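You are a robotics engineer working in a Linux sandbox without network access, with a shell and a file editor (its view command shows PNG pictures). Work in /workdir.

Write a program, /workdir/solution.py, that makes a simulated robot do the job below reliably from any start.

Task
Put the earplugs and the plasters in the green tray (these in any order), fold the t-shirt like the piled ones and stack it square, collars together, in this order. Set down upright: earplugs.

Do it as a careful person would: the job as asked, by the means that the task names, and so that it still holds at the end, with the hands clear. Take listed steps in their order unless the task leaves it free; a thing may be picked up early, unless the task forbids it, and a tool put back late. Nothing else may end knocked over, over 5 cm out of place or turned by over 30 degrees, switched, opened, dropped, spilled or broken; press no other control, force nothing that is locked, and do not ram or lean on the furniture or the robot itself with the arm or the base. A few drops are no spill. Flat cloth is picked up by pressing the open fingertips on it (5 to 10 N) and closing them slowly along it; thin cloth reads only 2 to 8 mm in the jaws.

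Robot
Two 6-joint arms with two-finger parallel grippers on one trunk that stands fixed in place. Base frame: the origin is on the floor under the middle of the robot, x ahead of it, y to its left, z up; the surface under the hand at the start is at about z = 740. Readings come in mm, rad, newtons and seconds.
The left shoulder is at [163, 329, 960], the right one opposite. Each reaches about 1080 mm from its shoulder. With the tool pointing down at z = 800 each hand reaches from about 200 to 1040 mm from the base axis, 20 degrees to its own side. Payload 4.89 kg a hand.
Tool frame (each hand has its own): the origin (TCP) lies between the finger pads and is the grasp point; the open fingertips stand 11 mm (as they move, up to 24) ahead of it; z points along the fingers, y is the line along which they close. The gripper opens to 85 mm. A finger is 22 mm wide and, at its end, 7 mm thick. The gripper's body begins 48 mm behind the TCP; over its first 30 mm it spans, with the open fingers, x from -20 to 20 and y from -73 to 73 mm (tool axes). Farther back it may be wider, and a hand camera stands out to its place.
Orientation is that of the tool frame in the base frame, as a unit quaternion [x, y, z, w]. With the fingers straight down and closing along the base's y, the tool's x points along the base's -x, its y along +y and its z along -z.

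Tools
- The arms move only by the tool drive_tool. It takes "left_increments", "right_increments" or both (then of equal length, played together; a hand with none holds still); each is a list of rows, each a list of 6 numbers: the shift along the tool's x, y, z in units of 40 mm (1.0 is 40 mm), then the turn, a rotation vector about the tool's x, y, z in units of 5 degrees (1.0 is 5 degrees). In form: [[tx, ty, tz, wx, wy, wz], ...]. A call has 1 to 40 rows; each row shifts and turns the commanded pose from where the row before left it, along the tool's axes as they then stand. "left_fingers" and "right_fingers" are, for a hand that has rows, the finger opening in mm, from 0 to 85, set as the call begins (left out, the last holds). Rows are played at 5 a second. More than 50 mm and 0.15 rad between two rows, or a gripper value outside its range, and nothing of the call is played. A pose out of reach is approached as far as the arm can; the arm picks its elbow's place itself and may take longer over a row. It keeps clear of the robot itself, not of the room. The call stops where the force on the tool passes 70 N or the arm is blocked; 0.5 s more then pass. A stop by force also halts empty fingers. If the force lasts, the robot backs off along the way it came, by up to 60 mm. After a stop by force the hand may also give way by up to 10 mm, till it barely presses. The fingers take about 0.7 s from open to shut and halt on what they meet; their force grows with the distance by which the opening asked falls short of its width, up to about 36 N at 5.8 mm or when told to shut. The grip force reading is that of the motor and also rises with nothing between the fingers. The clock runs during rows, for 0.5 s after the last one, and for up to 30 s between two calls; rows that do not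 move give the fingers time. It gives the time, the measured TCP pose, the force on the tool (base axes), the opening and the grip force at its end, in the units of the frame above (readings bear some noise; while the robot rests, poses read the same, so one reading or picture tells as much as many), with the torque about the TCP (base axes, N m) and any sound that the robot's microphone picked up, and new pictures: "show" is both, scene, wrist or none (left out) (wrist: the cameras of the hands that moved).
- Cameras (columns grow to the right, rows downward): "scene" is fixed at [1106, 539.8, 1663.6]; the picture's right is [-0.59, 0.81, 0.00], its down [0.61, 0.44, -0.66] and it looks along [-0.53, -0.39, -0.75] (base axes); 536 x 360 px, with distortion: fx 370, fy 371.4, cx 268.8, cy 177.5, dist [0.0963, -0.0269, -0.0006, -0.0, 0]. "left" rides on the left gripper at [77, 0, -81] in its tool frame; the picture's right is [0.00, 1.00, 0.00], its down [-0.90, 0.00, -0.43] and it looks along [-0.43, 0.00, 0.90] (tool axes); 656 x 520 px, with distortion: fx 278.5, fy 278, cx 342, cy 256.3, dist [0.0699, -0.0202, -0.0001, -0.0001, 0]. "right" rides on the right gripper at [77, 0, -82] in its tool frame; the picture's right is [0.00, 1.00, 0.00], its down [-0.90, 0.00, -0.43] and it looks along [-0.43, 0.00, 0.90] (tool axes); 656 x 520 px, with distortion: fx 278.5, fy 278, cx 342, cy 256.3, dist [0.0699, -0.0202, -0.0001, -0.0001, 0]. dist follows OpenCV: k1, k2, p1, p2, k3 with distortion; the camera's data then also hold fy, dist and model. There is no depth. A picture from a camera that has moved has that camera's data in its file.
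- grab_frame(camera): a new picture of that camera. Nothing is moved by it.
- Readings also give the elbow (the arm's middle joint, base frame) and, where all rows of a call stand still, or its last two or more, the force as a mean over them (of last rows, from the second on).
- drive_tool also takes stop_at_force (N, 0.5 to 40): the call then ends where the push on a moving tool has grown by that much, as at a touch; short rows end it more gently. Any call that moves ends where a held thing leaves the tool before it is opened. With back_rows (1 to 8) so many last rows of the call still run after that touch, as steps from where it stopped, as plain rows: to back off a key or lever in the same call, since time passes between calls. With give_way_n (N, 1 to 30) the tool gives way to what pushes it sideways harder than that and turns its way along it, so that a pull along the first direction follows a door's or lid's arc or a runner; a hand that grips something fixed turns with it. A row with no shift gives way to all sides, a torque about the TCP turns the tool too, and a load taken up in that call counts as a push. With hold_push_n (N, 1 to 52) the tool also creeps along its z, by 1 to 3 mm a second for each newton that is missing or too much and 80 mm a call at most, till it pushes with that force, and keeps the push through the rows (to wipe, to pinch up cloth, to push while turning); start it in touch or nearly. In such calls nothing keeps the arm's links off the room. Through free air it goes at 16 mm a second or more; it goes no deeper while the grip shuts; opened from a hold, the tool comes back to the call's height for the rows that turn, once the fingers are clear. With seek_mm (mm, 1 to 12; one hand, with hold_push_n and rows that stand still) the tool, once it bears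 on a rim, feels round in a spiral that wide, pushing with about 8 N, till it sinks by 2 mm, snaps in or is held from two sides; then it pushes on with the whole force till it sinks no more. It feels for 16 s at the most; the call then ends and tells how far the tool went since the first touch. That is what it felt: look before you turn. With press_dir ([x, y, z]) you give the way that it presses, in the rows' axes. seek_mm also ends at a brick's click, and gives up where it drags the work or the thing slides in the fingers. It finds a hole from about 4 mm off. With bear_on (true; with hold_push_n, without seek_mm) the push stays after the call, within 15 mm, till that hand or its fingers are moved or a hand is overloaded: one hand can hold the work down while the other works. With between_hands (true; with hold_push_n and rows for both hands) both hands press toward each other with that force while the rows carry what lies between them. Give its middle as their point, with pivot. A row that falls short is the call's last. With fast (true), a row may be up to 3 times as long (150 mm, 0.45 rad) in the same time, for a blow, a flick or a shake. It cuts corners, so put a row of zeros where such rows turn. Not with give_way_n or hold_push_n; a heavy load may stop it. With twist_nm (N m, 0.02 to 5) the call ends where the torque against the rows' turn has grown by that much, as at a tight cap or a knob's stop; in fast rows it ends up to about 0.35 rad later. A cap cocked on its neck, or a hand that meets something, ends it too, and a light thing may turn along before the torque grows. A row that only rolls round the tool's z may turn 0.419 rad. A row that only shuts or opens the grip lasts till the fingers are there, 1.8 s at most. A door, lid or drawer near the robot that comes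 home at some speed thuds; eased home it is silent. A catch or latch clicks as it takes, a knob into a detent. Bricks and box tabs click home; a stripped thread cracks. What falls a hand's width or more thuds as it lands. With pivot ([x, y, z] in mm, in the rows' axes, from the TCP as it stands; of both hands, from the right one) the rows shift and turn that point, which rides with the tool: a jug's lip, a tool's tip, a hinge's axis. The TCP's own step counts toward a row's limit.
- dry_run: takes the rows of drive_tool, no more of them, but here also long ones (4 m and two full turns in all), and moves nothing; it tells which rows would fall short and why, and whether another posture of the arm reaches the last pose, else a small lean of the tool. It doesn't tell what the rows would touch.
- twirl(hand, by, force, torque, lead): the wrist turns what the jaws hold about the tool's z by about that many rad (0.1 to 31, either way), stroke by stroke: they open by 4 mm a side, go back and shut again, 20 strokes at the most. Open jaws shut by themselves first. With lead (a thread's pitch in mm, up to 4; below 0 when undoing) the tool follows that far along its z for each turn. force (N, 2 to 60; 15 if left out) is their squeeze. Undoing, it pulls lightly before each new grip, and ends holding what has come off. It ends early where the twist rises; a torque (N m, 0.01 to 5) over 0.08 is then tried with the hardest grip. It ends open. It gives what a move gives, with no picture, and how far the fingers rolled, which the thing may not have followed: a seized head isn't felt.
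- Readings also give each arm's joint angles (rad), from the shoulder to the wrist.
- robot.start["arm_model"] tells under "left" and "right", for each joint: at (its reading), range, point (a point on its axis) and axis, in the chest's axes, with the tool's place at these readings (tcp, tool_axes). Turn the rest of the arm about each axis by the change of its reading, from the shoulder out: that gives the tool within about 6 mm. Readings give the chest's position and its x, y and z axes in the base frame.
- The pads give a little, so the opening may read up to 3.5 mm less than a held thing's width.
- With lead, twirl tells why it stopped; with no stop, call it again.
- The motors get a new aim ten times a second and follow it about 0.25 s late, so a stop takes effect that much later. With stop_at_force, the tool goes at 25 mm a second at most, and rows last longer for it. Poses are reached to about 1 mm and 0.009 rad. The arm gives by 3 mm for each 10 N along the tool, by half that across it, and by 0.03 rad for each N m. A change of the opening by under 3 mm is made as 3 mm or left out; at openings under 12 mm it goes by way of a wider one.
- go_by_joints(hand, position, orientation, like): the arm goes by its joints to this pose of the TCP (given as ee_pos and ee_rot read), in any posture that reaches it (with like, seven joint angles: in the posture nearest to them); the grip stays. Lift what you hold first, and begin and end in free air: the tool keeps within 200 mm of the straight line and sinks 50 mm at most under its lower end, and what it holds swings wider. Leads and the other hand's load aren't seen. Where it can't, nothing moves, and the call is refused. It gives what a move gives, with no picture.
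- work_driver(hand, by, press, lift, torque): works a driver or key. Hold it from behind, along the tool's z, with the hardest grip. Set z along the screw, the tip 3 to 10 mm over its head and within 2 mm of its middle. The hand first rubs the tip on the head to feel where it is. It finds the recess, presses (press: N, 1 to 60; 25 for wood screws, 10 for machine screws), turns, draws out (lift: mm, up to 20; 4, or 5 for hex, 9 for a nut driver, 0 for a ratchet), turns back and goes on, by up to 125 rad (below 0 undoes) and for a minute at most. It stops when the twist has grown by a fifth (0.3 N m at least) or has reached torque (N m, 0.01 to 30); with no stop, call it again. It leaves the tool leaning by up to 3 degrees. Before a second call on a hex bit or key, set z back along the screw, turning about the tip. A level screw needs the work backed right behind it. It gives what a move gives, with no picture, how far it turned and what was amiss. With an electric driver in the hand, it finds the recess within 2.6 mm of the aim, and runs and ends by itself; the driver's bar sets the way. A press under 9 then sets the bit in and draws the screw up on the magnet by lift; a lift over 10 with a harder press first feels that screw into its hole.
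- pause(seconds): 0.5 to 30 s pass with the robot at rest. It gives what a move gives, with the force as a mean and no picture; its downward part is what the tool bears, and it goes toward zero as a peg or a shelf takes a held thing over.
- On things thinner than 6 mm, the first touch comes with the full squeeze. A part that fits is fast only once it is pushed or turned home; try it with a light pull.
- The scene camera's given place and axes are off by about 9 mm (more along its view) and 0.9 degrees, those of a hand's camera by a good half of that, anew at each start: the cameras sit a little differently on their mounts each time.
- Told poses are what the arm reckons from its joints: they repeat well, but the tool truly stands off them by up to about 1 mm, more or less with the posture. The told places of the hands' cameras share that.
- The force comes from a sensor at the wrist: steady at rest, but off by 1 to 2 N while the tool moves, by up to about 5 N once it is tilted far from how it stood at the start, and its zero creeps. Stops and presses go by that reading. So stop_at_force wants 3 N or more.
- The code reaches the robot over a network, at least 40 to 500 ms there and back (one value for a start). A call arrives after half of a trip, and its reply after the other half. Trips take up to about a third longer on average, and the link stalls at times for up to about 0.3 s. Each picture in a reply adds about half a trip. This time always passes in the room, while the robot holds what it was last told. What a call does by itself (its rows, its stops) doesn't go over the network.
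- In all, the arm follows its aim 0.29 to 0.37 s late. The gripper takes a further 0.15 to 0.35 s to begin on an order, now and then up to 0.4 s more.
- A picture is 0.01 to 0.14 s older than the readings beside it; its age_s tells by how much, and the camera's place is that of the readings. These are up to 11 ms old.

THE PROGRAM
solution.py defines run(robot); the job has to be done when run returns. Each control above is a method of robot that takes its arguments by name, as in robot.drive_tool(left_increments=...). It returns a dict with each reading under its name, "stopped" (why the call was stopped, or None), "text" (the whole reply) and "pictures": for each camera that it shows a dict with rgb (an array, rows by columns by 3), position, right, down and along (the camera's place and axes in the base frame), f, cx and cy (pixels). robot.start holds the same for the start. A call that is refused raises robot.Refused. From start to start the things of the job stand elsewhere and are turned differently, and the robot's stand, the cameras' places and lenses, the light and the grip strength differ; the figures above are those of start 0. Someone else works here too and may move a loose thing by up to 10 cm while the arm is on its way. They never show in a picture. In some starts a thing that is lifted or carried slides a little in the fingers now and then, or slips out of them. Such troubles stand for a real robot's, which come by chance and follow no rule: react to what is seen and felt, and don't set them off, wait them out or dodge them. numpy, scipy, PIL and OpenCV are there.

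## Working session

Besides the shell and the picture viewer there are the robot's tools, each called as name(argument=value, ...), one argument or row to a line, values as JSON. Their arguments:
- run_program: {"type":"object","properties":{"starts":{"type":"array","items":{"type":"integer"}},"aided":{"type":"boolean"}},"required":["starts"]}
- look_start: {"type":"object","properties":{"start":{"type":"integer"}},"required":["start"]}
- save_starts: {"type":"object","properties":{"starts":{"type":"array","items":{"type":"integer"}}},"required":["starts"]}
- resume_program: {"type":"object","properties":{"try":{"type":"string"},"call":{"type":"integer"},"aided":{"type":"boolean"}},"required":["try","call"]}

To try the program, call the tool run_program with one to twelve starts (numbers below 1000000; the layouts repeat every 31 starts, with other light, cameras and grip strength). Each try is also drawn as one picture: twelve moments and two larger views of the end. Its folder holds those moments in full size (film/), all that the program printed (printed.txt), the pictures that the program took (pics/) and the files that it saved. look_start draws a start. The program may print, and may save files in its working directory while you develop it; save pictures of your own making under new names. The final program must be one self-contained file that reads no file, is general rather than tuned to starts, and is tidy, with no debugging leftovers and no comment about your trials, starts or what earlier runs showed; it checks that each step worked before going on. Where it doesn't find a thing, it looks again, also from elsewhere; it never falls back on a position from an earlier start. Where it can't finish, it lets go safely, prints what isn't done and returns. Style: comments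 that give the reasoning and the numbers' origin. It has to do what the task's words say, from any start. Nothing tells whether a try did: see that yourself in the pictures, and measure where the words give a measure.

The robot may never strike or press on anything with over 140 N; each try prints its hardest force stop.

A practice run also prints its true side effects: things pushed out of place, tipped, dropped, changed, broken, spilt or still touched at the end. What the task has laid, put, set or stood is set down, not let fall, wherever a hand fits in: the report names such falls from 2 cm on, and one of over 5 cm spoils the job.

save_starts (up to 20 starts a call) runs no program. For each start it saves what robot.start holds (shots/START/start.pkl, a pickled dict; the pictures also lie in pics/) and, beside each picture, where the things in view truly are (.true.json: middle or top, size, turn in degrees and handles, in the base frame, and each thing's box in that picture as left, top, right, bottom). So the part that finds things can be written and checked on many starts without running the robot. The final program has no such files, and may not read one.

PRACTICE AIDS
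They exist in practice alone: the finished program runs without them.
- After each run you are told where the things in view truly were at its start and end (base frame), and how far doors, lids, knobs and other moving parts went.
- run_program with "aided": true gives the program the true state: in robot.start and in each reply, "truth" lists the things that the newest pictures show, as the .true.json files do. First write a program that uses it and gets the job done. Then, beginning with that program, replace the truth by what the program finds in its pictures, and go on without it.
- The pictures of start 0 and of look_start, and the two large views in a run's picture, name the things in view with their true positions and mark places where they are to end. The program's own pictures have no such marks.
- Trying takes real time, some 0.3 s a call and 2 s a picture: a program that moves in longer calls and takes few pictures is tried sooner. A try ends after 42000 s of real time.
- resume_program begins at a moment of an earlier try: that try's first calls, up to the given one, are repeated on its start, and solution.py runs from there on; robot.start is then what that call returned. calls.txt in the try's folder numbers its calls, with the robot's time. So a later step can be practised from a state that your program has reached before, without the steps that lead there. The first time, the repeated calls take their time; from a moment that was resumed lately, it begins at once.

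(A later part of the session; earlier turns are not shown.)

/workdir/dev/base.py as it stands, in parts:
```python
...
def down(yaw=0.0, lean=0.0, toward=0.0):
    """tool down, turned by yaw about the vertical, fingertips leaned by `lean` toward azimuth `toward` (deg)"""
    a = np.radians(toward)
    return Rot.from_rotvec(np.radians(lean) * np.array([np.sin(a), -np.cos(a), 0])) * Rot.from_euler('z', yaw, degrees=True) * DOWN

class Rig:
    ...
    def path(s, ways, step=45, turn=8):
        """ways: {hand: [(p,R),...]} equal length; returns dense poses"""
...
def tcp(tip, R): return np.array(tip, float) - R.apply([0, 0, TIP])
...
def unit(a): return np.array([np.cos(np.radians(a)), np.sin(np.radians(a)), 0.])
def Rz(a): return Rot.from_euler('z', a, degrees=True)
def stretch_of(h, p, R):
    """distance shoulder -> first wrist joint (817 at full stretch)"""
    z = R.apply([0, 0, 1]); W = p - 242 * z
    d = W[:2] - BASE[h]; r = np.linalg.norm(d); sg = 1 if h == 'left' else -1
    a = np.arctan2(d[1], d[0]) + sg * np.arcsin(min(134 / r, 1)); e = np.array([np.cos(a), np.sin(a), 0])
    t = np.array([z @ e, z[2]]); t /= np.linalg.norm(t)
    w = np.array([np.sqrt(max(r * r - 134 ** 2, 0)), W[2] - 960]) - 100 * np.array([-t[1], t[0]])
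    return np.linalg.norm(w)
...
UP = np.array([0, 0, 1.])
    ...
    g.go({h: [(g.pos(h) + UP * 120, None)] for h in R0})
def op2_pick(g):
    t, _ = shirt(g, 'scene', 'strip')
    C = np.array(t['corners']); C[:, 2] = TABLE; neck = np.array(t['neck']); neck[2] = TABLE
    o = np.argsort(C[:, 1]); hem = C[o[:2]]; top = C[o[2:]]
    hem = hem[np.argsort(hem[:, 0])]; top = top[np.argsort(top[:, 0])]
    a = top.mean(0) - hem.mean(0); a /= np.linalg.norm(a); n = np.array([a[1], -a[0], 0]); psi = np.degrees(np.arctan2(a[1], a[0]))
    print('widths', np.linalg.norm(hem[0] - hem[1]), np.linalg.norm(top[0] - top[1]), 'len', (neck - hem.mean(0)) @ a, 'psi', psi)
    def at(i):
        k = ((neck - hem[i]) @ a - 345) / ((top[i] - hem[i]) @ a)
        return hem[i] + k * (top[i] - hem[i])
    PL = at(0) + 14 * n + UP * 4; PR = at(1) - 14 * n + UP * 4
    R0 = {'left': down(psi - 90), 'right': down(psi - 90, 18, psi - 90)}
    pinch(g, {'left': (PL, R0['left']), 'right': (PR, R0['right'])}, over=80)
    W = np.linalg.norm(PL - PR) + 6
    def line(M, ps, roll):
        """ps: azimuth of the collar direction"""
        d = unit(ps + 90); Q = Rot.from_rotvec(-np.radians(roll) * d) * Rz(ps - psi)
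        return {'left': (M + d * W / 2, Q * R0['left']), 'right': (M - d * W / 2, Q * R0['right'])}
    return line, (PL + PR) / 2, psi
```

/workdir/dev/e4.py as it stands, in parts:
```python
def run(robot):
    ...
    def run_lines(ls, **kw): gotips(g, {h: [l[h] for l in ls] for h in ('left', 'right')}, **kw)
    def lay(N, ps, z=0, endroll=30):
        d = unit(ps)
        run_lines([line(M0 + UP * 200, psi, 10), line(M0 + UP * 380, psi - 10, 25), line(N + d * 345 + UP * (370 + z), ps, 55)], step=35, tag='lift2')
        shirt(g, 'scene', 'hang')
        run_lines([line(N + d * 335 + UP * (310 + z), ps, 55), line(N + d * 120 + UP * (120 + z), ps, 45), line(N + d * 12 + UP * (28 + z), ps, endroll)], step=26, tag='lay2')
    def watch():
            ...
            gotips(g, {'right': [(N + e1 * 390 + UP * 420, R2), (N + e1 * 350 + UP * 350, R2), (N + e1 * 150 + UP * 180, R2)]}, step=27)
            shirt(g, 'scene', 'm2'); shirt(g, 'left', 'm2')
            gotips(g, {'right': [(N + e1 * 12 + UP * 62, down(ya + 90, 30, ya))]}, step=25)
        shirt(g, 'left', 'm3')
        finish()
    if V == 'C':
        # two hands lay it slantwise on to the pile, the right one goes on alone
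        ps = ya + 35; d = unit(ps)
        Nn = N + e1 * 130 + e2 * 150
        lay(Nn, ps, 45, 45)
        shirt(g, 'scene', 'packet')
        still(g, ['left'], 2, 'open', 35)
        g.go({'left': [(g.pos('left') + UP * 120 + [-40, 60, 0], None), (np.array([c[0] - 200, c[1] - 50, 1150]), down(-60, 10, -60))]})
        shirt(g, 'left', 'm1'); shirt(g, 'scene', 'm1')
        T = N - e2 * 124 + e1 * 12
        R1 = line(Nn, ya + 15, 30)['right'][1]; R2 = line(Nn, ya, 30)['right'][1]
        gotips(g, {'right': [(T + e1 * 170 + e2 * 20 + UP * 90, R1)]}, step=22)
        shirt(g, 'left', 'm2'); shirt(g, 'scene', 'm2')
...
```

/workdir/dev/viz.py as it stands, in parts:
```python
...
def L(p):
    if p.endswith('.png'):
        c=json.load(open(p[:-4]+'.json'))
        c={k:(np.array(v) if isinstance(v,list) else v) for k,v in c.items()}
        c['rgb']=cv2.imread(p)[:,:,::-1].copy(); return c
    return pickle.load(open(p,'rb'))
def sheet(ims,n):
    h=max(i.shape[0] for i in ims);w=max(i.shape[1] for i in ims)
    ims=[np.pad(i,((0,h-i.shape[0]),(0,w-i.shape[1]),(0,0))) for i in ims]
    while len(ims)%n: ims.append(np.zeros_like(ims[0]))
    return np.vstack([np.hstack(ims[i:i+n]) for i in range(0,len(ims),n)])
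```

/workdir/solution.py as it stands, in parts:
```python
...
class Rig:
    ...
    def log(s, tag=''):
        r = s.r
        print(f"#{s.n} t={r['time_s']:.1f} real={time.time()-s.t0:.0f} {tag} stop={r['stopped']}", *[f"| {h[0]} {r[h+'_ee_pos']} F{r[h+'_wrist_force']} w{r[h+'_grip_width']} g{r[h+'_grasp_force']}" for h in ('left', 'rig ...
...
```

```bash
cd /workdir; python3 - <<'E'
s=open('dev/base.py').read()
s=s.replace("def op2_pick(g):","def op2_pick(g, ll=0):").replace("R0 = {'left': down(psi - 90), 'right'","R0 = {'left': down(psi - 90, ll, psi - 90), 'right'")
open('dev/base.py','w').write(s)
s=open('dev/e4.py').read()
s=s.replace("op2_pick(g)","op2_pick(g, 30 if V == 'C' else 0)")
s=s.replace("def lay(N, ps, z=0, endroll=30):","def lay(N, ps, z=0, endroll=30, k=1):").replace("ps, 55)","ps, 55 * k)").replace("ps, 45), line","ps, 45 * k), line").replace("lay(Nn, ps, 45, 45)","lay(Nn, ps, 45, 10, .2)")
s=s.replace("Nn = N + e1 * 130 + e2 * 150","Nn = N + e1 * 120 + e2 * 165")
open('dev/e4.py','w').write(s)
E
cat dev/base.py dev/e4.py > solution.py; python3 - <<'E'
exec(open('solution.py').read())
for V,c,Pp,ya in (('C',[807,-79],[-38,-527],8),):
    c=np.array(c+[740.]);P=c+(Pp+[0]);e1=unit(ya);e2=unit(ya+90);N=P-e1*180;psi=83;W=255
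    R0 = {'left': down(psi - 90,30,psi-90), 'right': down(psi - 90, 18, psi - 90)}
    def line(M, ps, roll):
        d = unit(ps + 90); Q = Rot.from_rotvec(-np.radians(roll) * d) * Rz(ps - psi)
        return {'left': (M + d * W / 2, Q * R0['left']), 'right': (M - d * W / 2, Q * R0['right'])}
    ps=ya+35;N=N+e1*120+e2*165
    d=unit(ps)
    for l in [line(N + d * 345 + UP * 415, ps, 11),line(N + d * 335 + UP * 355, ps, 11), line(N + d * 120 + UP * 165, ps, 9), line(N + d * 12 + UP * 73, ps, 10)]:
        print(V,[(np.round(p),round(stretch_of(h,tcp(p,R),R))) for h,(p,R) in l.items()])
E
```

```text
C [(array([ 852., -122., 1155.]), 813), (array([1026., -309., 1155.]), 882)]
C [(array([ 845., -129., 1095.]), 786), (array([1019., -316., 1095.]), 848)]
C [(array([ 687., -276.,  905.]), 719), (array([ 861., -462.,  905.]), 631)]
C [(array([ 608., -350.,  813.]), 723), (array([ 782., -536.,  813.]), 536)]
```

```bash
cd /workdir; python3 - <<'E'
s=open('dev/e4.py').read()
s=s.replace("lay(Nn, ps, 45, 10, .2)","lay(Nn, ps, 30, 10, .5)").replace("Nn = N + e1 * 120 + e2 * 165","Nn = N + e1 * 70 + e2 * 175")
open('dev/e4.py','w').write(s)
E
cat dev/base.py dev/e4.py > solution.py; python3 - <<'E'
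exec(open('solution.py').read())
for V,c,Pp,ya in (('C',[807,-79],[-38,-527],8),):
    c=np.array(c+[740.]);P=c+(Pp+[0]);e1=unit(ya);e2=unit(ya+90);N=P-e1*180;psi=83;W=255
    R0 = {'left': down(psi - 90,30,psi-90), 'right': down(psi - 90, 18, psi - 90)}
    def line(M, ps, roll):
        d = unit(ps + 90); Q = Rot.from_rotvec(-np.radians(roll) * d) * Rz(ps - psi)
        return {'left': (M + d * W / 2, Q * R0['left']), 'right': (M - d * W / 2, Q * R0['right'])}
    ps=ya+35;N=N+e1*70+e2*175
    d=unit(ps)
    for l in [line(N + d * 345 + UP * 400, ps, 27),line(N + d * 335 + UP * 340, ps, 27), line(N + d * 120 + UP * 150, ps, 22), line(N + d * 12 + UP * 58, ps, 10)]:
        print(V,[(np.round(p),round(stretch_of(h,tcp(p,R),R))) for h,(p,R) in l.items()])
E
```

```text
C [(array([ 801., -119., 1140.]), 752), (array([ 975., -306., 1140.]), 770)]
C [(array([ 794., -126., 1080.]), 728), (array([ 968., -313., 1080.]), 737)]
C [(array([ 637., -273.,  890.]), 689), (array([ 810., -459.,  890.]), 536)]
C [(array([ 558., -347.,  798.]), 694), (array([ 731., -533.,  798.]), 483)]
```

run_program(
  starts=[6,4,29,8,9,26],
  aided=true,
)

```text
start 6: the program ran to its end; ended at 114 s after 51 calls; force stops 0; side effects: wj plasters was dropped, not set down; plasters was let fall 6 cm into its place; picture: runs/006_start6/film.png
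truly, at the start (base frame, mm): earplugs middle [691.0, 436.0, 766.0], turned -1.0 degrees; green tray top [548.0, 360.0, 744.0], turned -90.0 degrees; plasters middle [738.0, -271.0, 762.0], turned -86.0 degrees; orange t-shirt middle [757.0, 21.0, 750.0], its own corners (two of the hem, then the upper outer ends) [[500.0, 206.0, 742.0], [524.0, -268.0, 750.0], [897.0, -293.0, 743.0], [821.0, 388.0, 766.0]], the middle of its top edge [985.0, 64.0, 742.0], 70% lying open; green tray middle [548.0, 360.0, 755.0], turned -90.0 degrees
truly, at the end (base frame, mm): earplugs middle [547.0, 394.0, 770.0], turned -1.0 degrees; green tray top [548.0, 360.0, 744.0], turned -90.0 degrees; plasters middle [569.0, 341.0, 768.0], turned -99.0 degrees; orange t-shirt middle [756.0, 18.0, 751.0], its own corners (two of the hem, then the upper outer ends) [[660.0, -197.0, 742.0], [763.0, -209.0, 742.0], [707.0, 100.0, 741.0], [821.0, 110.0, 745.0]], the middle of its top edge [798.0, 251.0, 742.0], 38% lying open; folded orange t-shirt middle [739.0, -524.0, 769.0], turned -75.0 degrees; folded orange t-shirt middle [743.0, -528.0, 749.0], turned -78.0 degrees
rners': [[918.0, 232.0, 746.0], [657.0, 254.0, 753.0], [594.0, -192.0, 759.0], [863.0, -222.0, 754.0]], 'top_z': 801.0, 'own_corners': [[660.0, -197.0, 742.0], [763.0, -209.0, 742.0], [707.0, 100.0, 741.0], [821.0, 110.0, 745.0]], 'lies_open': 0.38, 'neck': [798.0, 251.0, 742.0]}
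    m2 {'centre': [756.0, 18.0, 751.0], 'corners': [[918.0, 232.0, 746.0], [657.0, 254.0, 753.0], [594.0, -192.0, 759.0], [863.0, -222.0, 754.0]], 'top_z': 801.0, 'own_corners': [[660.0, -197.0, 742.0], [763.0, -209.0, 742.0], [707.0, 100.0, 741.0], [821.0, 110.0, 745.0]], 'lies_open': 0.38, 'neck': [798.0, 251.0, 742.0]}
#44 t=106.0 real=1285  stop=None | l [556.6, -29.1, 1150.5] F[0.4, 0.3, 0.0] w35.1 g0.1 | r [763.6, -656.7, 821.7] F[-2.5, -1.3, -0.8] w0.0 g25.6
    m3 {'centre': [756.0, 18.0, 751.0], 'corners': [[918.0, 232.0, 746.0], [657.0, 254.0, 753.0], [594.0, -192.0, 759.0], [863.0, -222.0, 754.0]], 'top_z': 801.0, 'own_corners': [[660.0, -197.0, 742.0], [763.0, -209.0, 742.0], [707.0, 100.0, 741.0], [821.0, 110.0, 745.0]], 'lies_open': 0.38, 'neck': [798.0, 251.0, 742.0]}
#46 t=108.3 real=1293 open stop=None | l [556.5, -29.0, 1150.5] F[0.5, 0.3, -0.4] w35.1 g0.1 | r [763.8, -656.4, 822.0] F[-2.4, -1.1, -0.5] w40.0 g0.0
#47 t=111.0 real=1301  stop=None | l [556.6, -29.0, 1150.4] F[0.2, 0.1, -0.2] w35.1 g0.1 | r [650.3, -524.2, 1129.7] F[-0.4, -0.2, 0.3] w40.0 g0.1
#48 t=113.1 real=1307 open stop=None | l [556.5, -29.0, 1150.5] F[0.1, 0.2, -0.4] w35.1 g0.1 | r [650.5, -524.1, 1130.0] F[-0.3, -0.3, -0.2] w85.3 g0.1
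    end {'centre': [756.0, 18.0, 751.0], 'corners': [[918.0, 232.0, 746.0], [657.0, 254.0, 753.0], [594.0, -192.0, 759.0], [863.0, -222.0, 754.0]], 'top_z': 801.0, 'own_corners': [[660.0, -197.0, 742.0], [763.0, -209.0, 742.0], [707.0, 100.0, 741.0], [821.0, 110.0, 745.0]], 'lies_open': 0.38, 'neck': [798.0, 251.0, 742.0]}
    end {'centre': [756.0, 18.0, 751.0], 'corners': [[918.0, 232.0, 746.0], [657.0, 254.0, 753.0], [594.0, -192.0, 759.0], [863.0, -222.0, 754.0]], 'top_z': 801.0, 'own_corners': [[660.0, -197.0, 742.0], [763.0, -209.0, 742.0], [707.0, 100.0, 741.0], [821.0, 110.0, 745.0]], 'lies_open': 0.38, 'neck': [798.0, 251.0, 742.0]}
    end {'centre': [756.0, 18.0, 751.0], 'corners': [[918.0, 232.0, 746.0], [657.0, 254.0, 753.0], [594.0, -192.0, 759.0], [863.0, -222.0, 754.0]], 'top_z': 801.0, 'own_corners': [[660.0, -197.0, 742.0], [763.0, -209.0, 742.0], [707.0, 100.0, 741.0], [821.0, 110.0, 745.0]], 'lies_open': 0.38, 'neck': [798.0, 251.0, 742.0]}

start 4: the program crashed; ended at 37 s after 11 calls; force stops 0; side effects: wj plasters is still touched; picture: runs/006_start4/film.png
truly, at the start (base frame, mm): earplugs middle [723.0, 398.0, 766.0], turned -102.0 degrees; green tray top [548.0, 410.0, 744.0], turned -90.0 degrees; plasters middle [672.0, -244.0, 762.0], turned -67.0 degrees; orange t-shirt middle [757.0, 71.0, 750.0], its own corners (two of the hem, then the upper outer ends) [[500.0, 256.0, 742.0], [524.0, -218.0, 750.0], [897.0, -243.0, 743.0], [821.0, 438.0, 766.0]], the middle of its top edge [985.0, 114.0, 742.0], 70% lying open; green tray middle [548.0, 410.0, 755.0], turned -90.0 degrees
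truly, at the end (base frame, mm): earplugs middle [547.0, 444.0, 770.0], turned -102.0 degrees; green tray top [548.0, 410.0, 744.0], turned -90.0 degrees; plasters middle [561.0, 303.0, 865.0], turned -67.0 degrees; orange t-shirt middle [757.0, 71.0, 750.0], its own corners (two of the hem, then the upper outer ends) [[500.0, 256.0, 742.0], [524.0, -218.0, 750.0], [897.0, -243.0, 743.0], [821.0, 438.0, 766.0]], the middle of its top edge [985.0, 114.0, 742.0], 70% lying open; green tray middle [548.0, 410.0, 755.0], turned -90.0 degrees
0, 0.3] w75.2 g0.0 | r [598.5, -142.9, 1059.4] F[0.3, -0.5, 0.1] w85.3 g0.0
#2 t=6.3 real=16 shut stop=None | l [723.4, 397.9, 783.6] F[-0.1, 0.0, 0.4] w42.8 g21.9 | r [598.5, -142.9, 1059.4] F[0.3, -0.7, 0.7] w85.3 g0.0
#3 t=9.4 real=25  stop=None | l [547.2, 444.3, 796.2] F[-0.3, 0.1, -0.1] w42.8 g22.8 | r [598.6, -143.0, 1059.4] F[0.4, 0.3, 0.3] w85.3 g0.0
#4 t=11.1 real=30  stop=stopped in row 4 (left hand): the force on the tool changed by as much as was asked; the commanded pose now lies on the row's line, as far along as the tool got | l [548.0, 444.4, 792.7] F[0.0, 0.2, 1.1] w42.8 g22.5 | r [598.5, -142.9, 1059.4] F[-0.1, 0.2, 0.5] w85.3 g0.1
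#5 t=12.6 real=34 open stop=None | l [547.9, 444.4, 792.7] F[-0.3, 0.2, 0.3] w65.5 g0.2 | r [598.5, -142.9, 1059.4] F[0.2, 0.7, 0.5] w85.3 g0.0
#6 t=16.8 real=43  stop=None | l [600.0, 399.7, 1000.0] F[-0.3, 0.3, -0.3] w65.5 g0.0 | r [598.5, -143.0, 1059.4] F[0.3, 0.0, 0.8] w85.3 g0.1
#7 t=20.7 real=52  stop=None | l [599.9, 399.9, 999.9] F[-0.4, 0.2, -0.4] w65.5 g0.0 | r [672.4, -243.4, 776.1] F[0.5, 0.3, 1.2] w75.2 g0.0
#8 t=23.1 real=59 shut stop=None | l [600.0, 399.9, 999.9] F[-0.5, 0.2, -0.4] w65.5 g0.0 | r [672.3, -243.4, 776.1] F[0.2, -0.4, 0.8] w47.5 g22.7
#9 t=27.4 real=71  stop=None | l [599.6, 400.1, 1000.1] F[-0.4, 0.1, -0.2] w65.5 g0.0 | r [560.7, 303.0, 880.6] F[0.1, -0.5, 0.1] w47.5 g22.2
#10 t=36.4 real=97  stop=None | l [599.9, 399.7, 1000.0] F[-0.3, 0.2, -0.2] w65.5 g0.1 | r [561.0, 302.8, 879.8] F[0.4, -0.3, -0.4] w47.5 g22.7
Traceback (most recent call last):
  File "solution.py", line 169, in run
    tubs_aided(g)
    ~~~~~~~~~~^^^
  File "solution.py", line 86, in tubs_aided
    g.go({h: [(q - [0, 0, 4], R)]}, step=3, stop_at_force=4)
    ~~~~^^^^^^^^^^^^^^^^^^^^^^^^^^^^^^^^^^^^^^^^^^^^^^^^^^^^
  File "solution.py", line 51, in go
    s.drive(tag, **a, **kw)
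    ~~~~~~~^^^^^^^^^^^^^^^^
  File "solution.py", line 22, in drive
    s.r = s.robot.drive_tool(**kw); s.n += 1; s.log(tag); return s.r
          ~~~~~~~~~~~~~~~~~~^^^^^^
Refused: row 1 steps farther than a row can; nothing moved

start 29: the program ran to its end; ended at 112 s after 46 calls; force stops 0; side effects: none; picture: runs/006_start29/film.png
truly, at the start (base frame, mm): earplugs middle [778.0, 359.0, 766.0], turned 62.0 degrees; green tray top [598.0, 260.0, 744.0], turned -90.0 degrees; plasters middle [745.0, -391.0, 762.0], turned -101.0 degrees; orange t-shirt middle [807.0, -79.0, 750.0], its own corners (two of the hem, then the upper outer ends) [[550.0, 106.0, 742.0], [574.0, -368.0, 750.0], [947.0, -393.0, 743.0], [871.0, 288.0, 766.0]], the middle of its top edge [1035.0, -36.0, 742.0], 70% lying open; green tray middle [598.0, 260.0, 755.0], turned -90.0 degrees; folded orange t-shirt middle [769.0, -606.0, 769.0], turned -82.0 degrees
truly, at the end (base frame, mm): earplugs middle [598.0, 294.0, 770.0], turned 62.0 degrees; green tray top [598.0, 260.0, 744.0], turned -90.0 degrees; plasters middle [598.0, 225.0, 766.0], turned -101.0 degrees; orange t-shirt middle [717.0, -575.0, 786.0], its own corners (two of the hem, then the upper outer ends) [[757.0, -362.0, 756.0], [859.0, -567.0, 792.0], [793.0, -537.0, 789.0], [781.0, -466.0, 783.0]], the middle of its top edge [880.0, -528.0, 781.0], 31% lying open; folded orange t-shirt middle [769.0, -606.0, 769.0], turned -82.0 degrees; folded orange t-shirt middle [774.0, -605.0, 749.0], turned -85.0 degrees
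 -310.0, 756.0], [579.0, -573.0, 795.0], [796.0, -729.0, 827.0]], 'top_z': 843.0, 'own_corners': [[707.0, -318.0, 756.0], [881.0, -435.0, 784.0], [812.0, -447.0, 781.0], [773.0, -406.0, 747.0]], 'lies_open': 0.29, 'neck': [884.0, -402.0, 758.0]}
    m2 {'centre': [769.0, -517.0, 786.0], 'corners': [[983.0, -464.0, 778.0], [686.0, -310.0, 756.0], [579.0, -574.0, 795.0], [796.0, -729.0, 827.0]], 'top_z': 843.0, 'own_corners': [[707.0, -318.0, 756.0], [881.0, -435.0, 784.0], [812.0, -447.0, 781.0], [773.0, -406.0, 747.0]], 'lies_open': 0.29, 'neck': [884.0, -402.0, 758.0]}
#39 t=102.9 real=1895  stop=None | l [607.4, -128.9, 1149.4] F[-0.2, 0.1, 0.1] w35.2 g0.0 | r [608.4, -745.7, 820.2] F[0.5, 1.2, -0.1] w4.4 g33.9
    m3 {'centre': [717.0, -576.0, 787.0], 'corners': [[928.0, -663.0, 803.0], [749.0, -355.0, 759.0], [537.0, -527.0, 762.0], [619.0, -771.0, 806.0]], 'top_z': 815.0, 'own_corners': [[757.0, -362.0, 756.0], [859.0, -567.0, 792.0], [793.0, -537.0, 789.0], [781.0, -465.0, 783.0]], 'lies_open': 0.3, 'neck': [880.0, -528.0, 781.0]}
#41 t=105.0 real=1950 open stop=None | l [607.3, -129.0, 1149.4] F[0.0, -0.1, 0.2] w35.2 g0.0 | r [608.1, -745.9, 820.0] F[-0.3, 0.4, 0.0] w40.4 g0.1
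#42 t=109.0 real=1963  stop=None | l [607.2, -129.2, 1149.6] F[0.2, -0.1, -0.4] w35.2 g0.0 | r [680.0, -606.0, 1129.5] F[-0.2, 0.1, -0.5] w40.4 g0.1
#43 t=110.9 real=1967 open stop=None | l [607.1, -129.1, 1149.7] F[0.3, 0.1, -0.9] w35.2 g0.0 | r [679.7, -606.0, 1130.0] F[-0.2, 0.2, -0.2] w85.2 g0.0
    end {'centre': [717.0, -575.0, 786.0], 'corners': [[928.0, -663.0, 803.0], [770.0, -366.0, 752.0], [538.0, -526.0, 761.0], [616.0, -771.0, 792.0]], 'top_z': 812.0, 'own_corners': [[757.0, -362.0, 756.0], [859.0, -567.0, 792.0], [793.0, -537.0, 789.0], [781.0, -466.0, 783.0]], 'lies_open': 0.31, 'neck': [880.0, -528.0, 781.0]}
    end {'centre': [717.0, -575.0, 786.0], 'corners': [[928.0, -663.0, 803.0], [770.0, -366.0, 752.0], [538.0, -526.0, 761.0], [616.0, -771.0, 792.0]], 'top_z': 812.0, 'own_corners': [[757.0, -362.0, 756.0], [859.0, -567.0, 792.0], [793.0, -537.0, 789.0], [781.0, -466.0, 783.0]], 'lies_open': 0.31, 'neck': [880.0, -528.0, 781.0]}
    end {'centre': [717.0, -575.0, 786.0], 'corners': [[928.0, -663.0, 803.0], [770.0, -366.0, 752.0], [538.0, -526.0, 761.0], [616.0, -771.0, 792.0]], 'top_z': 812.0, 'own_corners': [[757.0, -362.0, 756.0], [859.0, -567.0, 792.0], [793.0, -537.0, 789.0], [781.0, -466.0, 783.0]], 'lies_open': 0.31, 'neck': [880.0, -528.0, 781.0]}

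start 8: the program ran to its end; ended at 123 s after 51 calls; force stops 0; side effects: wj plasters was dropped, not set down; plasters was let fall 10 cm into its place; picture: runs/006_start8/film.png
truly, at the start (base frame, mm): earplugs middle [752.0, 412.0, 766.0], turned -79.0 degrees; green tray top [598.0, 360.0, 744.0], turned -90.0 degrees; plasters middle [792.0, -304.0, 762.0], turned -92.0 degrees; orange t-shirt middle [807.0, 21.0, 750.0], its own corners (two of the hem, then the upper outer ends) [[550.0, 206.0, 742.0], [574.0, -268.0, 750.0], [947.0, -293.0, 743.0], [871.0, 388.0, 766.0]], the middle of its top edge [1035.0, 64.0, 742.0], 70% lying open; green tray middle [598.0, 360.0, 755.0], turned -90.0 degrees
truly, at the end (base frame, mm): earplugs middle [599.0, 395.0, 770.0], turned -78.0 degrees; green tray top [598.0, 360.0, 744.0], turned -90.0 degrees; plasters middle [608.0, 345.0, 768.0], turned -125.0 degrees; orange t-shirt middle [809.0, 47.0, 747.0], its own corners (two of the hem, then the upper outer ends) [[683.0, -306.0, 742.0], [790.0, -310.0, 742.0], [775.0, 196.0, 741.0], [886.0, 209.0, 745.0]], the middle of its top edge [849.0, 350.0, 742.0], 51% lying open; folded orange t-shirt middle [729.0, -506.0, 769.0], turned -92.0 degrees; folded orange t-shirt middle [734.0, -517.0, 749.0], turned -95.0 degrees
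'corners': [[971.0, 334.0, 751.0], [716.0, 351.0, 757.0], [618.0, -287.0, 744.0], [893.0, -326.0, 752.0]], 'top_z': 769.0, 'own_corners': [[683.0, -306.0, 742.0], [790.0, -310.0, 742.0], [775.0, 196.0, 741.0], [886.0, 209.0, 745.0]], 'lies_open': 0.51, 'neck': [849.0, 350.0, 742.0]}
    m2 {'centre': [809.0, 47.0, 747.0], 'corners': [[971.0, 334.0, 751.0], [716.0, 351.0, 757.0], [618.0, -287.0, 744.0], [893.0, -326.0, 752.0]], 'top_z': 769.0, 'own_corners': [[683.0, -306.0, 742.0], [790.0, -310.0, 742.0], [775.0, 196.0, 741.0], [886.0, 209.0, 745.0]], 'lies_open': 0.51, 'neck': [849.0, 350.0, 742.0]}
#44 t=114.8 real=1022  stop=None | l [606.4, -28.7, 1150.1] F[0.5, 0.1, -0.3] w34.8 g0.1 | r [548.8, -499.9, 824.5] F[-0.9, 1.2, -1.0] w0.0 g31.5
    m3 {'centre': [809.0, 47.0, 747.0], 'corners': [[971.0, 334.0, 751.0], [716.0, 351.0, 757.0], [618.0, -287.0, 744.0], [893.0, -326.0, 752.0]], 'top_z': 769.0, 'own_corners': [[683.0, -306.0, 742.0], [790.0, -310.0, 742.0], [775.0, 196.0, 741.0], [886.0, 209.0, 745.0]], 'lies_open': 0.51, 'neck': [849.0, 350.0, 742.0]}
#46 t=116.8 real=1030 open stop=None | l [606.4, -28.6, 1150.1] F[0.4, 0.3, -0.3] w34.8 g0.0 | r [548.8, -499.8, 824.4] F[-0.9, 1.6, -0.3] w40.1 g0.0
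#47 t=120.6 real=1043  stop=None | l [606.4, -28.7, 1150.2] F[0.5, 0.0, 0.3] w34.8 g0.1 | r [640.1, -506.9, 1129.3] F[-0.1, -0.3, -0.2] w40.1 g0.1
#48 t=122.4 real=1049 open stop=None | l [606.3, -28.6, 1150.1] F[0.4, 0.2, 0.2] w34.8 g0.0 | r [640.1, -507.1, 1129.2] F[0.1, -0.1, -0.3] w85.1 g0.1
    end {'centre': [809.0, 47.0, 747.0], 'corners': [[971.0, 334.0, 751.0], [716.0, 351.0, 757.0], [618.0, -287.0, 744.0], [893.0, -326.0, 752.0]], 'top_z': 769.0, 'own_corners': [[683.0, -306.0, 742.0], [790.0, -310.0, 742.0], [775.0, 196.0, 741.0], [886.0, 209.0, 745.0]], 'lies_open': 0.51, 'neck': [849.0, 350.0, 742.0]}
    end {'centre': [809.0, 47.0, 747.0], 'corners': [[971.0, 334.0, 751.0], [716.0, 351.0, 757.0], [618.0, -287.0, 744.0], [893.0, -326.0, 752.0]], 'top_z': 769.0, 'own_corners': [[683.0, -306.0, 742.0], [790.0, -310.0, 742.0], [775.0, 196.0, 741.0], [886.0, 209.0, 745.0]], 'lies_open': 0.51, 'neck': [849.0, 350.0, 742.0]}
    end {'centre': [809.0, 47.0, 747.0], 'corners': [[971.0, 334.0, 751.0], [716.0, 351.0, 757.0], [618.0, -287.0, 744.0], [893.0, -326.0, 752.0]], 'top_z': 769.0, 'own_corners': [[683.0, -306.0, 742.0], [790.0, -310.0, 742.0], [775.0, 196.0, 741.0], [886.0, 209.0, 745.0]], 'lies_open': 0.51, 'neck': [849.0, 350.0, 742.0]}

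start 9: the program ran to its end; ended at 66 s after 21 calls; force stops 0; side effects: wj pile was pushed out of place; picture: runs/006_start9/film.png
truly, at the start (base frame, mm): earplugs middle [746.0, 254.0, 766.0], turned -167.0 degrees; green tray top [598.0, 210.0, 744.0], turned -90.0 degrees; plasters middle [733.0, -465.0, 762.0], turned -51.0 degrees; orange t-shirt middle [807.0, -129.0, 750.0], its own corners (two of the hem, then the upper outer ends) [[550.0, 56.0, 742.0], [574.0, -418.0, 750.0], [947.0, -443.0, 743.0], [871.0, 238.0, 766.0]], the middle of its top edge [1035.0, -86.0, 742.0], 70% lying open; green tray middle [598.0, 210.0, 755.0], turned -90.0 degrees
truly, at the end (base frame, mm): earplugs middle [598.0, 244.0, 770.0], turned -167.0 degrees; green tray top [598.0, 210.0, 744.0], turned -90.0 degrees; plasters middle [598.0, 176.0, 766.0], turned -51.0 degrees; orange t-shirt middle [807.0, -129.0, 750.0], its own corners (two of the hem, then the upper outer ends) [[550.0, 56.0, 742.0], [574.0, -418.0, 750.0], [947.0, -443.0, 743.0], [871.0, 238.0, 766.0]], the middle of its top edge [1035.0, -86.0, 742.0], 70% lying open; folded orange t-shirt middle [774.0, -639.0, 769.0], turned -77.0 degrees; folded orange t-shirt middle [779.0, -642.0, 749.0], turned -80.0 degrees; green tray middle [598.0, 210.0, 755.0], turned -90.0 degrees; overshoe carton middle [1130.0, -840.0, 795.0], turned -95.0 degrees
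e row's line, as far along as the tool got | l [599.1, 400.6, 1000.1] F[-0.5, 0.2, -0.5] w65.5 g0.0 | r [807.2, -794.8, 768.1] F[-0.6, 0.6, 0.5] w85.1 g0.1
time_s: 53.2
left_ee_pos: [599.1, 400.6, 1000.1]
left_ee_rot: [-0.002, 1.0, -0.003, -0.001]
left_wrist_force: [-0.5, 0.2, -0.5]
left_ft_torque: [-0.03, -0.05, 0.01]
left_grip_width: 65.5
left_grasp_force: 0.0
left_joint angles: [-0.216, 0.133, 0.0, 1.799, 1.93, 1.567, -0.213]
left_elbow: [116.0, 424.9, 1381.0]
right_ee_pos: [807.2, -794.8, 768.1]
right_ee_rot: [0.767, -0.642, 0.004, -0.002]
right_wrist_force: [-0.6, 0.6, 0.5]
right_ft_torque: [-0.07, -0.07, 0.0]
right_grip_width: 85.1
right_grasp_force: 0.1
right_joint angles: [-0.627, 1.044, 0.0, 0.96, 2.012, 1.567, -2.375]
right_elbow: [361.8, -630.0, 1174.2]
right joints allow a turn about the tool's z of: [5.411, -0.698]
chest position: [-0.1, 0.2, 960.0]
chest axes: [[1.0, 0.0001, 0.0001], [-0.0001, 1.0, -0.0003], [-0.0001, 0.0003, 1.0]]
stopped in row 21 (right hand): the force on the tool changed by as much as was asked; the commanded pose now lies on the row's line, as far along as the tool got
#17 t=57.2 real=167  stop=None | l [599.5, 400.1, 1000.3] F[-0.2, -0.4, -0.3] w65.5 g0.2 | r [811.3, -815.8, 1067.6] F[-0.1, 0.9, -1.0] w85.1 g0.0
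    pile2 {'centre': [807.0, -129.0, 750.0], 'corners': [[937.0, -467.0, 745.0], [876.0, 246.0, 742.0], [550.0, 56.0, 742.0], [574.0, -418.0, 750.0]], 'top_z': 785.0, 'own_corners': [[550.0, 56.0, 742.0], [574.0, -418.0, 750.0], [947.0, -443.0, 743.0], [871.0, 238.0, 766.0]], 'lies_open': 0.7, 'neck': [1035.0, -86.0, 742.0]}
[{'name': 'folded orange t-shirt', 'centre': [774.0, -639.0, 769.0], 'size': [286.0, 372.0, 20.0], 'yaw': -77.0, 'tilt': 0, 'foot_top_z': [760.0, 779.0]}, {'name': 'folded orange t-shirt', 'centre': [779.0, -642.0, 749.0], 'size': [286.0, 372.0, 20.0], 'yaw': -80.0, 'tilt': 0, 'foot_top_z': [736.0, 762.0]}]
#19 t=60.4 real=178  stop=None | l [599.1, 400.5, 1000.3] F[-0.4, 0.3, -0.1] w65.5 g0.1 | r [788.6, -701.9, 824.7] F[-0.6, 1.0, 0.1] w0.0 g18.4
#20 t=63.8 real=193 top stop=stopped in row 12 (right hand): the force on the tool changed by as much as was asked; the commanded pose now lies on the row's line, as far along as the tool got | l [599.3, 400.4, 1000.3] F[-0.5, 0.1, 0.1] w65.5 g0.0 | r [789.5, -702.5, 800.2] F[-0.3, 0.3, 3.6] w0.0 g13.0
#21 t=65.4 real=202  stop=None | l [599.4, 400.3, 1000.3] F[-0.3, -0.1, -0.2] w65.5 g0.1 | r [789.0, -702.5, 899.4] F[-0.4, 0.6, -0.1] w0.0 g18.4

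start 26: the program ran to its end; ended at 123 s after 51 calls; force stops 0; side effects: wj plasters was dropped, not set down; plasters was let fall 9 cm into its place; picture: runs/006_start26/film.png
truly, at the start (base frame, mm): earplugs middle [713.0, 360.0, 766.0], turned -65.0 degrees; green tray top [548.0, 360.0, 744.0], turned -90.0 degrees; plasters middle [720.0, -275.0, 762.0], turned -86.0 degrees; orange t-shirt middle [757.0, 21.0, 750.0], its own corners (two of the hem, then the upper outer ends) [[500.0, 206.0, 742.0], [524.0, -268.0, 750.0], [897.0, -293.0, 743.0], [821.0, 388.0, 766.0]], the middle of its top edge [985.0, 64.0, 742.0], 70% lying open; green tray middle [548.0, 360.0, 755.0], turned -90.0 degrees
truly, at the end (base frame, mm): earplugs middle [548.0, 393.0, 770.0], turned -65.0 degrees; green tray top [548.0, 360.0, 744.0], turned -90.0 degrees; plasters middle [548.0, 335.0, 766.0], turned -3.0 degrees; orange t-shirt middle [754.0, 45.0, 747.0], its own corners (two of the hem, then the upper outer ends) [[645.0, -308.0, 742.0], [715.0, -308.0, 742.0], [709.0, 195.0, 741.0], [832.0, 212.0, 745.0]], the middle of its top edge [801.0, 347.0, 742.0], 51% lying open; folded orange t-shirt middle [703.0, -517.0, 769.0], turned -89.0 degrees; folded orange t-shirt middle [710.0, -525.0, 749.0], turned -91.0 degrees
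ers': [[910.0, 336.0, 760.0], [667.0, 349.0, 754.0], [573.0, -293.0, 754.0], [828.0, -331.0, 752.0]], 'top_z': 771.0, 'own_corners': [[645.0, -308.0, 742.0], [715.0, -308.0, 742.0], [709.0, 195.0, 741.0], [832.0, 212.0, 745.0]], 'lies_open': 0.51, 'neck': [801.0, 347.0, 742.0]}
    m2 {'centre': [754.0, 45.0, 747.0], 'corners': [[910.0, 336.0, 760.0], [667.0, 349.0, 754.0], [573.0, -293.0, 754.0], [828.0, -331.0, 752.0]], 'top_z': 771.0, 'own_corners': [[645.0, -308.0, 742.0], [715.0, -308.0, 742.0], [709.0, 195.0, 741.0], [832.0, 212.0, 745.0]], 'lies_open': 0.51, 'neck': [801.0, 347.0, 742.0]}
#44 t=113.7 real=1054  stop=None | l [557.2, -27.8, 1150.2] F[-0.2, -0.3, 0.2] w34.7 g0.1 | r [694.2, -652.5, 823.1] F[2.3, -0.5, 0.5] w0.0 g30.1
    m3 {'centre': [754.0, 45.0, 747.0], 'corners': [[910.0, 336.0, 760.0], [667.0, 349.0, 754.0], [573.0, -293.0, 754.0], [828.0, -331.0, 752.0]], 'top_z': 771.0, 'own_corners': [[645.0, -308.0, 742.0], [715.0, -308.0, 742.0], [709.0, 195.0, 741.0], [832.0, 212.0, 745.0]], 'lies_open': 0.51, 'neck': [801.0, 347.0, 742.0]}
#46 t=116.2 real=1065 open stop=None | l [557.3, -27.8, 1150.1] F[-0.3, -1.0, 0.6] w34.7 g0.1 | r [694.5, -652.7, 822.7] F[2.2, -0.8, -0.2] w40.0 g0.0
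#47 t=119.0 real=1075  stop=None | l [557.4, -28.0, 1150.0] F[0.6, -1.9, -0.3] w34.7 g0.1 | r [611.9, -516.4, 1129.2] F[-0.4, -0.8, -0.4] w40.0 g0.0
#48 t=121.2 real=1082 open stop=None | l [557.2, -27.8, 1150.1] F[0.8, -2.3, -0.5] w34.7 g0.0 | r [612.1, -516.2, 1129.4] F[-0.5, -0.8, 0.1] w85.2 g0.0
    end {'centre': [754.0, 45.0, 747.0], 'corners': [[910.0, 336.0, 760.0], [667.0, 349.0, 754.0], [573.0, -293.0, 754.0], [828.0, -331.0, 752.0]], 'top_z': 771.0, 'own_corners': [[645.0, -308.0, 742.0], [715.0, -308.0, 742.0], [709.0, 195.0, 741.0], [832.0, 212.0, 745.0]], 'lies_open': 0.51, 'neck': [801.0, 347.0, 742.0]}
    end {'centre': [754.0, 45.0, 747.0], 'corners': [[910.0, 336.0, 760.0], [667.0, 349.0, 754.0], [573.0, -293.0, 754.0], [828.0, -331.0, 752.0]], 'top_z': 771.0, 'own_corners': [[645.0, -308.0, 742.0], [715.0, -308.0, 742.0], [709.0, 195.0, 741.0], [832.0, 212.0, 745.0]], 'lies_open': 0.51, 'neck': [801.0, 347.0, 742.0]}
    end {'centre': [754.0, 45.0, 747.0], 'corners': [[910.0, 336.0, 760.0], [667.0, 349.0, 754.0], [573.0, -293.0, 754.0], [828.0, -331.0, 752.0]], 'top_z': 771.0, 'own_corners': [[645.0, -308.0, 742.0], [715.0, -308.0, 742.0], [709.0, 195.0, 741.0], [832.0, 212.0, 745.0]], 'lies_open': 0.51, 'neck': [801.0, 347.0, 742.0]}
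```

```bash
cd /workdir; stat -c '%y %n' runs/006_start*/printed.txt runs/006_start*/solution.py | cut -c12-19,36-; cat > dev/lg.sh <<'E'
#!/bin/bash
f=runs/$1/log.txt; [ -f $f ] || f=runs/$1/printed.txt
grep -vE "^    |^(left|right|chest|time)" $f | sed -E 's/stop=stopped in row ([0-9]+) \((.)[a-z]+ hand\): (.{12})[^|]*/STOP\1\2 \3 /; s/stop=None //; s/real=/r/; s/, /,/g; s/\.[0-9]([],])/\1/g' | tail -n +${2:-1} | head -n ${3:-200} | cut -c1-170
E
chmod +x dev/lg.sh; dev/lg.sh 006_start8 10 34; echo; dev/lg.sh 006_start29 17 26
```

```text
11:20:33 runs/006_start26/printed.txt
11:35:17 runs/006_start29/printed.txt
11:04:02 runs/006_start4/printed.txt
11:24:16 runs/006_start6/printed.txt
11:19:58 runs/006_start8/printed.txt
11:05:45 runs/006_start9/printed.txt
11:02:22 runs/006_start26/solution.py
11:02:22 runs/006_start29/solution.py
11:02:22 runs/006_start4/solution.py
11:02:21 runs/006_start6/solution.py
11:02:21 runs/006_start8/solution.py
11:02:22 runs/006_start9/solution.py
#9 t=26.5 r71  | l [599,400,1000] F[0,-0,-0] w65.2 g0.0 | r [607,291,878] F[0,-0,-0] w47.7 g39.7
#10 t=34.7 r96  | l [599,400,1000] F[1,-0,-0] w65.2 g0.1 | r [607,291,878] F[0,-0,-0] w47.7 g39.6
#11 t=36.1 r102 open | l [599,400,1000] F[0,-0,-0] w65.2 g0.1 | r [607,291,878] F[0,-0,0] w64.8 g0.1
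#12 t=37.0 r105  | l [599,400,1000] F[1,-0,-0] w65.2 g0.1 | r [607,291,878] F[-0,-0,0] w64.8 g0.1
#13 t=41.6 r117  | l [599,400,1000] F[0,-0,-0] w65.2 g0.1 | r [704,-519,1102] F[0,-0,-0] w84.7 g0.0
{'name': 'folded orange t-shirt','centre': [729,-506,769],'size': [286,372,20],'yaw': -92,'tilt': 0,'foot_top_z': [760,779]}
#15 t=44.8 r129  | l [599,400,1000] F[0,0,-0] w65.2 g0.0 | r [586,-78,946] F[-0,-0,0] w84.7 g0.1
   stretch left 741
   stretch right 621
#16 t=48.5 r146 down | l [984,203,769] F[0,-0,0] w45.2 g0.0 | r [569,103,769] F[0,-0,0] w44.8 g0.0
#17 t=49.7 r169 press | l [986,203,766] F[-1,0,3] w45.6 g0.2 | r [570,103,764] F[-0,-0,1] w44.8 g0.5
#18 t=55.7 r339 pinch | l [987,203,768] F[1,-1,7] w3.6 g11.7 | r [569,104,766] F[-1,-1,8] w3.6 g38.4
#19 t=61.2 r479 lift | l [687,329,1314] F[0,-0,0] w3.6 g11.1 | r [609,-275,1315] F[-1,2,-1] w3.2 g37.9
#20 t=63.0 r522 stretch | l [686,347,1317] F[0,-2,0] w3.6 g10.8 | r [605,-294,1319] F[-0,4,-1] w3.2 g38.4
L 658.5092365197556
#21 t=71.2 r790 lay | l [708,327,779] F[1,-0,0] w3.6 g10.4 | r [633,-277,781] F[-0,0,-0] w3.2 g37.3
#22 t=72.8 r830 open | l [708,327,779] F[0,-0,1] w30.4 g0.2 | r [633,-277,781] F[-0,0,0] w30.4 g0.1
#23 t=74.1 r843  | l [709,326,898] F[0,0,0] w30.4 g0.2 | r [632,-278,901] F[-0,0,-0] w30.4 g0.2
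widths 277.7516876636396 255.56603843233944 len 663.1099193132903 psi 82.27817419986903
   stretch left 625
   stretch right 777
#25 t=77.7 r856 down | l [681,29,854] F[0,-0,-0] w45.6 g0.0 | r [909,-4,856] F[-0,1,-0] w45.2 g0.0
#26 t=78.9 r860 press | l [681,30,848] F[0,0,0] w45.6 g0.1 | r [910,-5,850] F[-0,0,-0] w45.2 g0.1
#27 t=80.7 r868 pinch | l [681,30,843] F[0,0,0] w0.0 g32.2 | r [911,-5,846] F[-0,1,-0] w0.0 g32.0
#28 t=85.5 r890 lift2 | l [891,-38,1123] F[-0,-0,0] w0.0 g32.6 | r [883,-277,1122] F[-1,3,-0] w0.0 g32.0
#30 t=90.6 r916 lay2 | l [564,-29,789] F[1,-0,1] w0.0 g32.0 | r [557,-265,789] F[0,2,-0] w0.0 g32.0
#31 t=92.4 r922 open | l [565,-28,789] F[1,-0,1] w34.8 g0.0 | r [557,-265,789] F[-0,2,-0] w34.8 g0.1
#32 t=96.5 r936  | l [606,-28,1150] F[0,0,-0] w34.8 g0.2 | r [612,-381,1039] F[-0,-0,0] w34.8 g0.0
   stretch right 662
#35 t=99.7 r951 down | l [606,-28,1150] F[0,0,-0] w34.8 g0.1 | r [668,-67,918] F[0,-0,-0] w64.8 g0.1
#36 t=100.9 r956 press | l [606,-28,1150] F[0,-0,-0] w34.8 g0.0 | r [668,-67,913] F[-0,0,0] w64.8 g0.1
#37 t=102.9 r963 pinch | l [606,-28,1150] F[0,0,-0] w34.8 g0.1 | r [668,-67,909] F[-0,0,0] w0.0 g32.3
   !! stretch right [806]
#38 t=103.9 r969  | l [606,-28,1150] F[0,-0,-0] w34.8 g0.1 | r [671,-66,913] F[-0,-0,-0] w0.0 g32.2

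   stretch left 772
   stretch right 552
#16 t=44.4 r122 down | l [985,105,771] F[-0,-1,0] w44.8 g0.1 | r [571,4,769] F[-0,0,0] w45.2 g0.2
#17 t=45.6 r149 press | l [988,105,766] F[-0,-1,2] w44.8 g0.3 | r [572,4,764] F[0,0,1] w45.6 g0.6
#18 t=51.6 r313 pinch | l [990,104,768] F[-1,-1,8] w4.8 g9.6 | r [572,4,766] F[-0,0,6] w4.8 g7.7
#19 t=56.9 r438 lift | l [686,228,1312] F[-0,-1,-0] w4.0 g7.8 | r [610,-373,1317] F[0,1,-1] w4.4 g6.5
#20 t=58.7 r478 stretch | l [686,248,1317] F[-1,-3,-0] w4.0 g7.3 | r [606,-393,1320] F[-0,3,-0] w4.4 g6.1
L 657.9085448352292
#21 t=66.9 r694 lay | l [706,229,778] F[-0,-1,0] w4.0 g7.0 | r [632,-379,780] F[-0,0,0] w4.4 g6.6
#22 t=68.7 r773 open | l [706,229,778] F[0,-0,0] w30.0 g0.1 | r [632,-379,780] F[-0,0,0] w30.4 g0.1
#23 t=70.1 r809  | l [705,228,899] F[-0,-0,0] w30.0 g0.0 | r [631,-379,900] F[-0,0,-0] w30.4 g0.0
widths 264.1968962724581 252.0972034751675 len 667.2448395505279 psi 83.193530217359
   stretch left 583
   stretch right 725
#25 t=74.3 r832 down | l [666,-75,772] F[0,-0,-0] w45.2 g0.1 | r [900,-104,774] F[-0,0,0] w45.2 g0.1
#26 t=75.5 r866 press | l [669,-75,768] F[-0,-0,0] w45.2 g0.0 | r [901,-104,769] F[-0,0,0] w45.2 g0.0
#27 t=81.5 r1117 pinch | l [672,-76,768] F[-1,-1,8] w5.6 g4.6 | r [902,-105,769] F[-2,-0,6] w6.4 g22.8
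#28 t=85.9 r1284 lift2 | l [795,-125,1153] F[-0,-0,-0] w3.6 g34.4 | r [957,-300,1155] F[-1,0,-0] w4.8 g33.6
#30 t=91.1 r1460 lay2 | l [552,-347,818] F[-0,-0,-0] w3.2 g33.6 | r [716,-522,820] F[0,1,1] w4.8 g34.0
#32 t=93.3 r1545 open | l [552,-346,818] F[-0,-0,-0] w35.2 g0.3 | r [717,-522,820] F[0,1,1] w4.8 g34.5
#33 t=96.5 r1660  | l [607,-128,1149] F[0,0,-0] w35.2 g0.1 | r [717,-522,820] F[-0,1,1] w4.8 g33.6
#36 t=99.8 r1788  | l [607,-128,1149] F[-0,0,-0] w35.2 g0.1 | r [771,-707,848] F[-1,1,-0] w4.8 g34.0
#39 t=102.9 r1895  | l [607,-128,1149] F[-0,0,0] w35.2 g0.0 | r [608,-745,820] F[0,1,-0] w4.4 g33.9
#41 t=105.0 r1950 open | l [607,-129,1149] F[0,-0,0] w35.2 g0.0 | r [608,-745,820] F[-0,0,0] w40.4 g0.1
#42 t=109.0 r1963  | l [607,-129,1149] F[0,-0,-0] w35.2 g0.0 | r [680,-606,1129] F[-0,0,-0] w40.4 g0.1
#43 t=110.9 r1967 open | l [607,-129,1149] F[0,0,-0] w35.2 g0.0 | r [679,-606,1130] F[-0,0,-0] w85.2 g0.0
```

```bash
cd /workdir; python3 - <<'E'
import sys;sys.path.insert(0,'dev')
from viz import *
R='runs/006_start29/'
ims=[L(R+n+'.pkl')['rgb'][:,:,::-1] for n in ['strip_scene','hang_scene','packet_scene','m1_scene','m2_scene','end_scene']]
ims2=[L(R+n+'.pkl')['rgb'][:360,60:596,::-1] for n in ['m1_left','m3_left','end_right']]
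ims3=[L(f'runs/006_start{s}/hang_scene.pkl')['rgb'][:,:,::-1] for s in (6,8,26)]
cv2.imwrite('v/a.png',sheet(ims+ims2+ims3,3))
E
```

```text
(no output)
```

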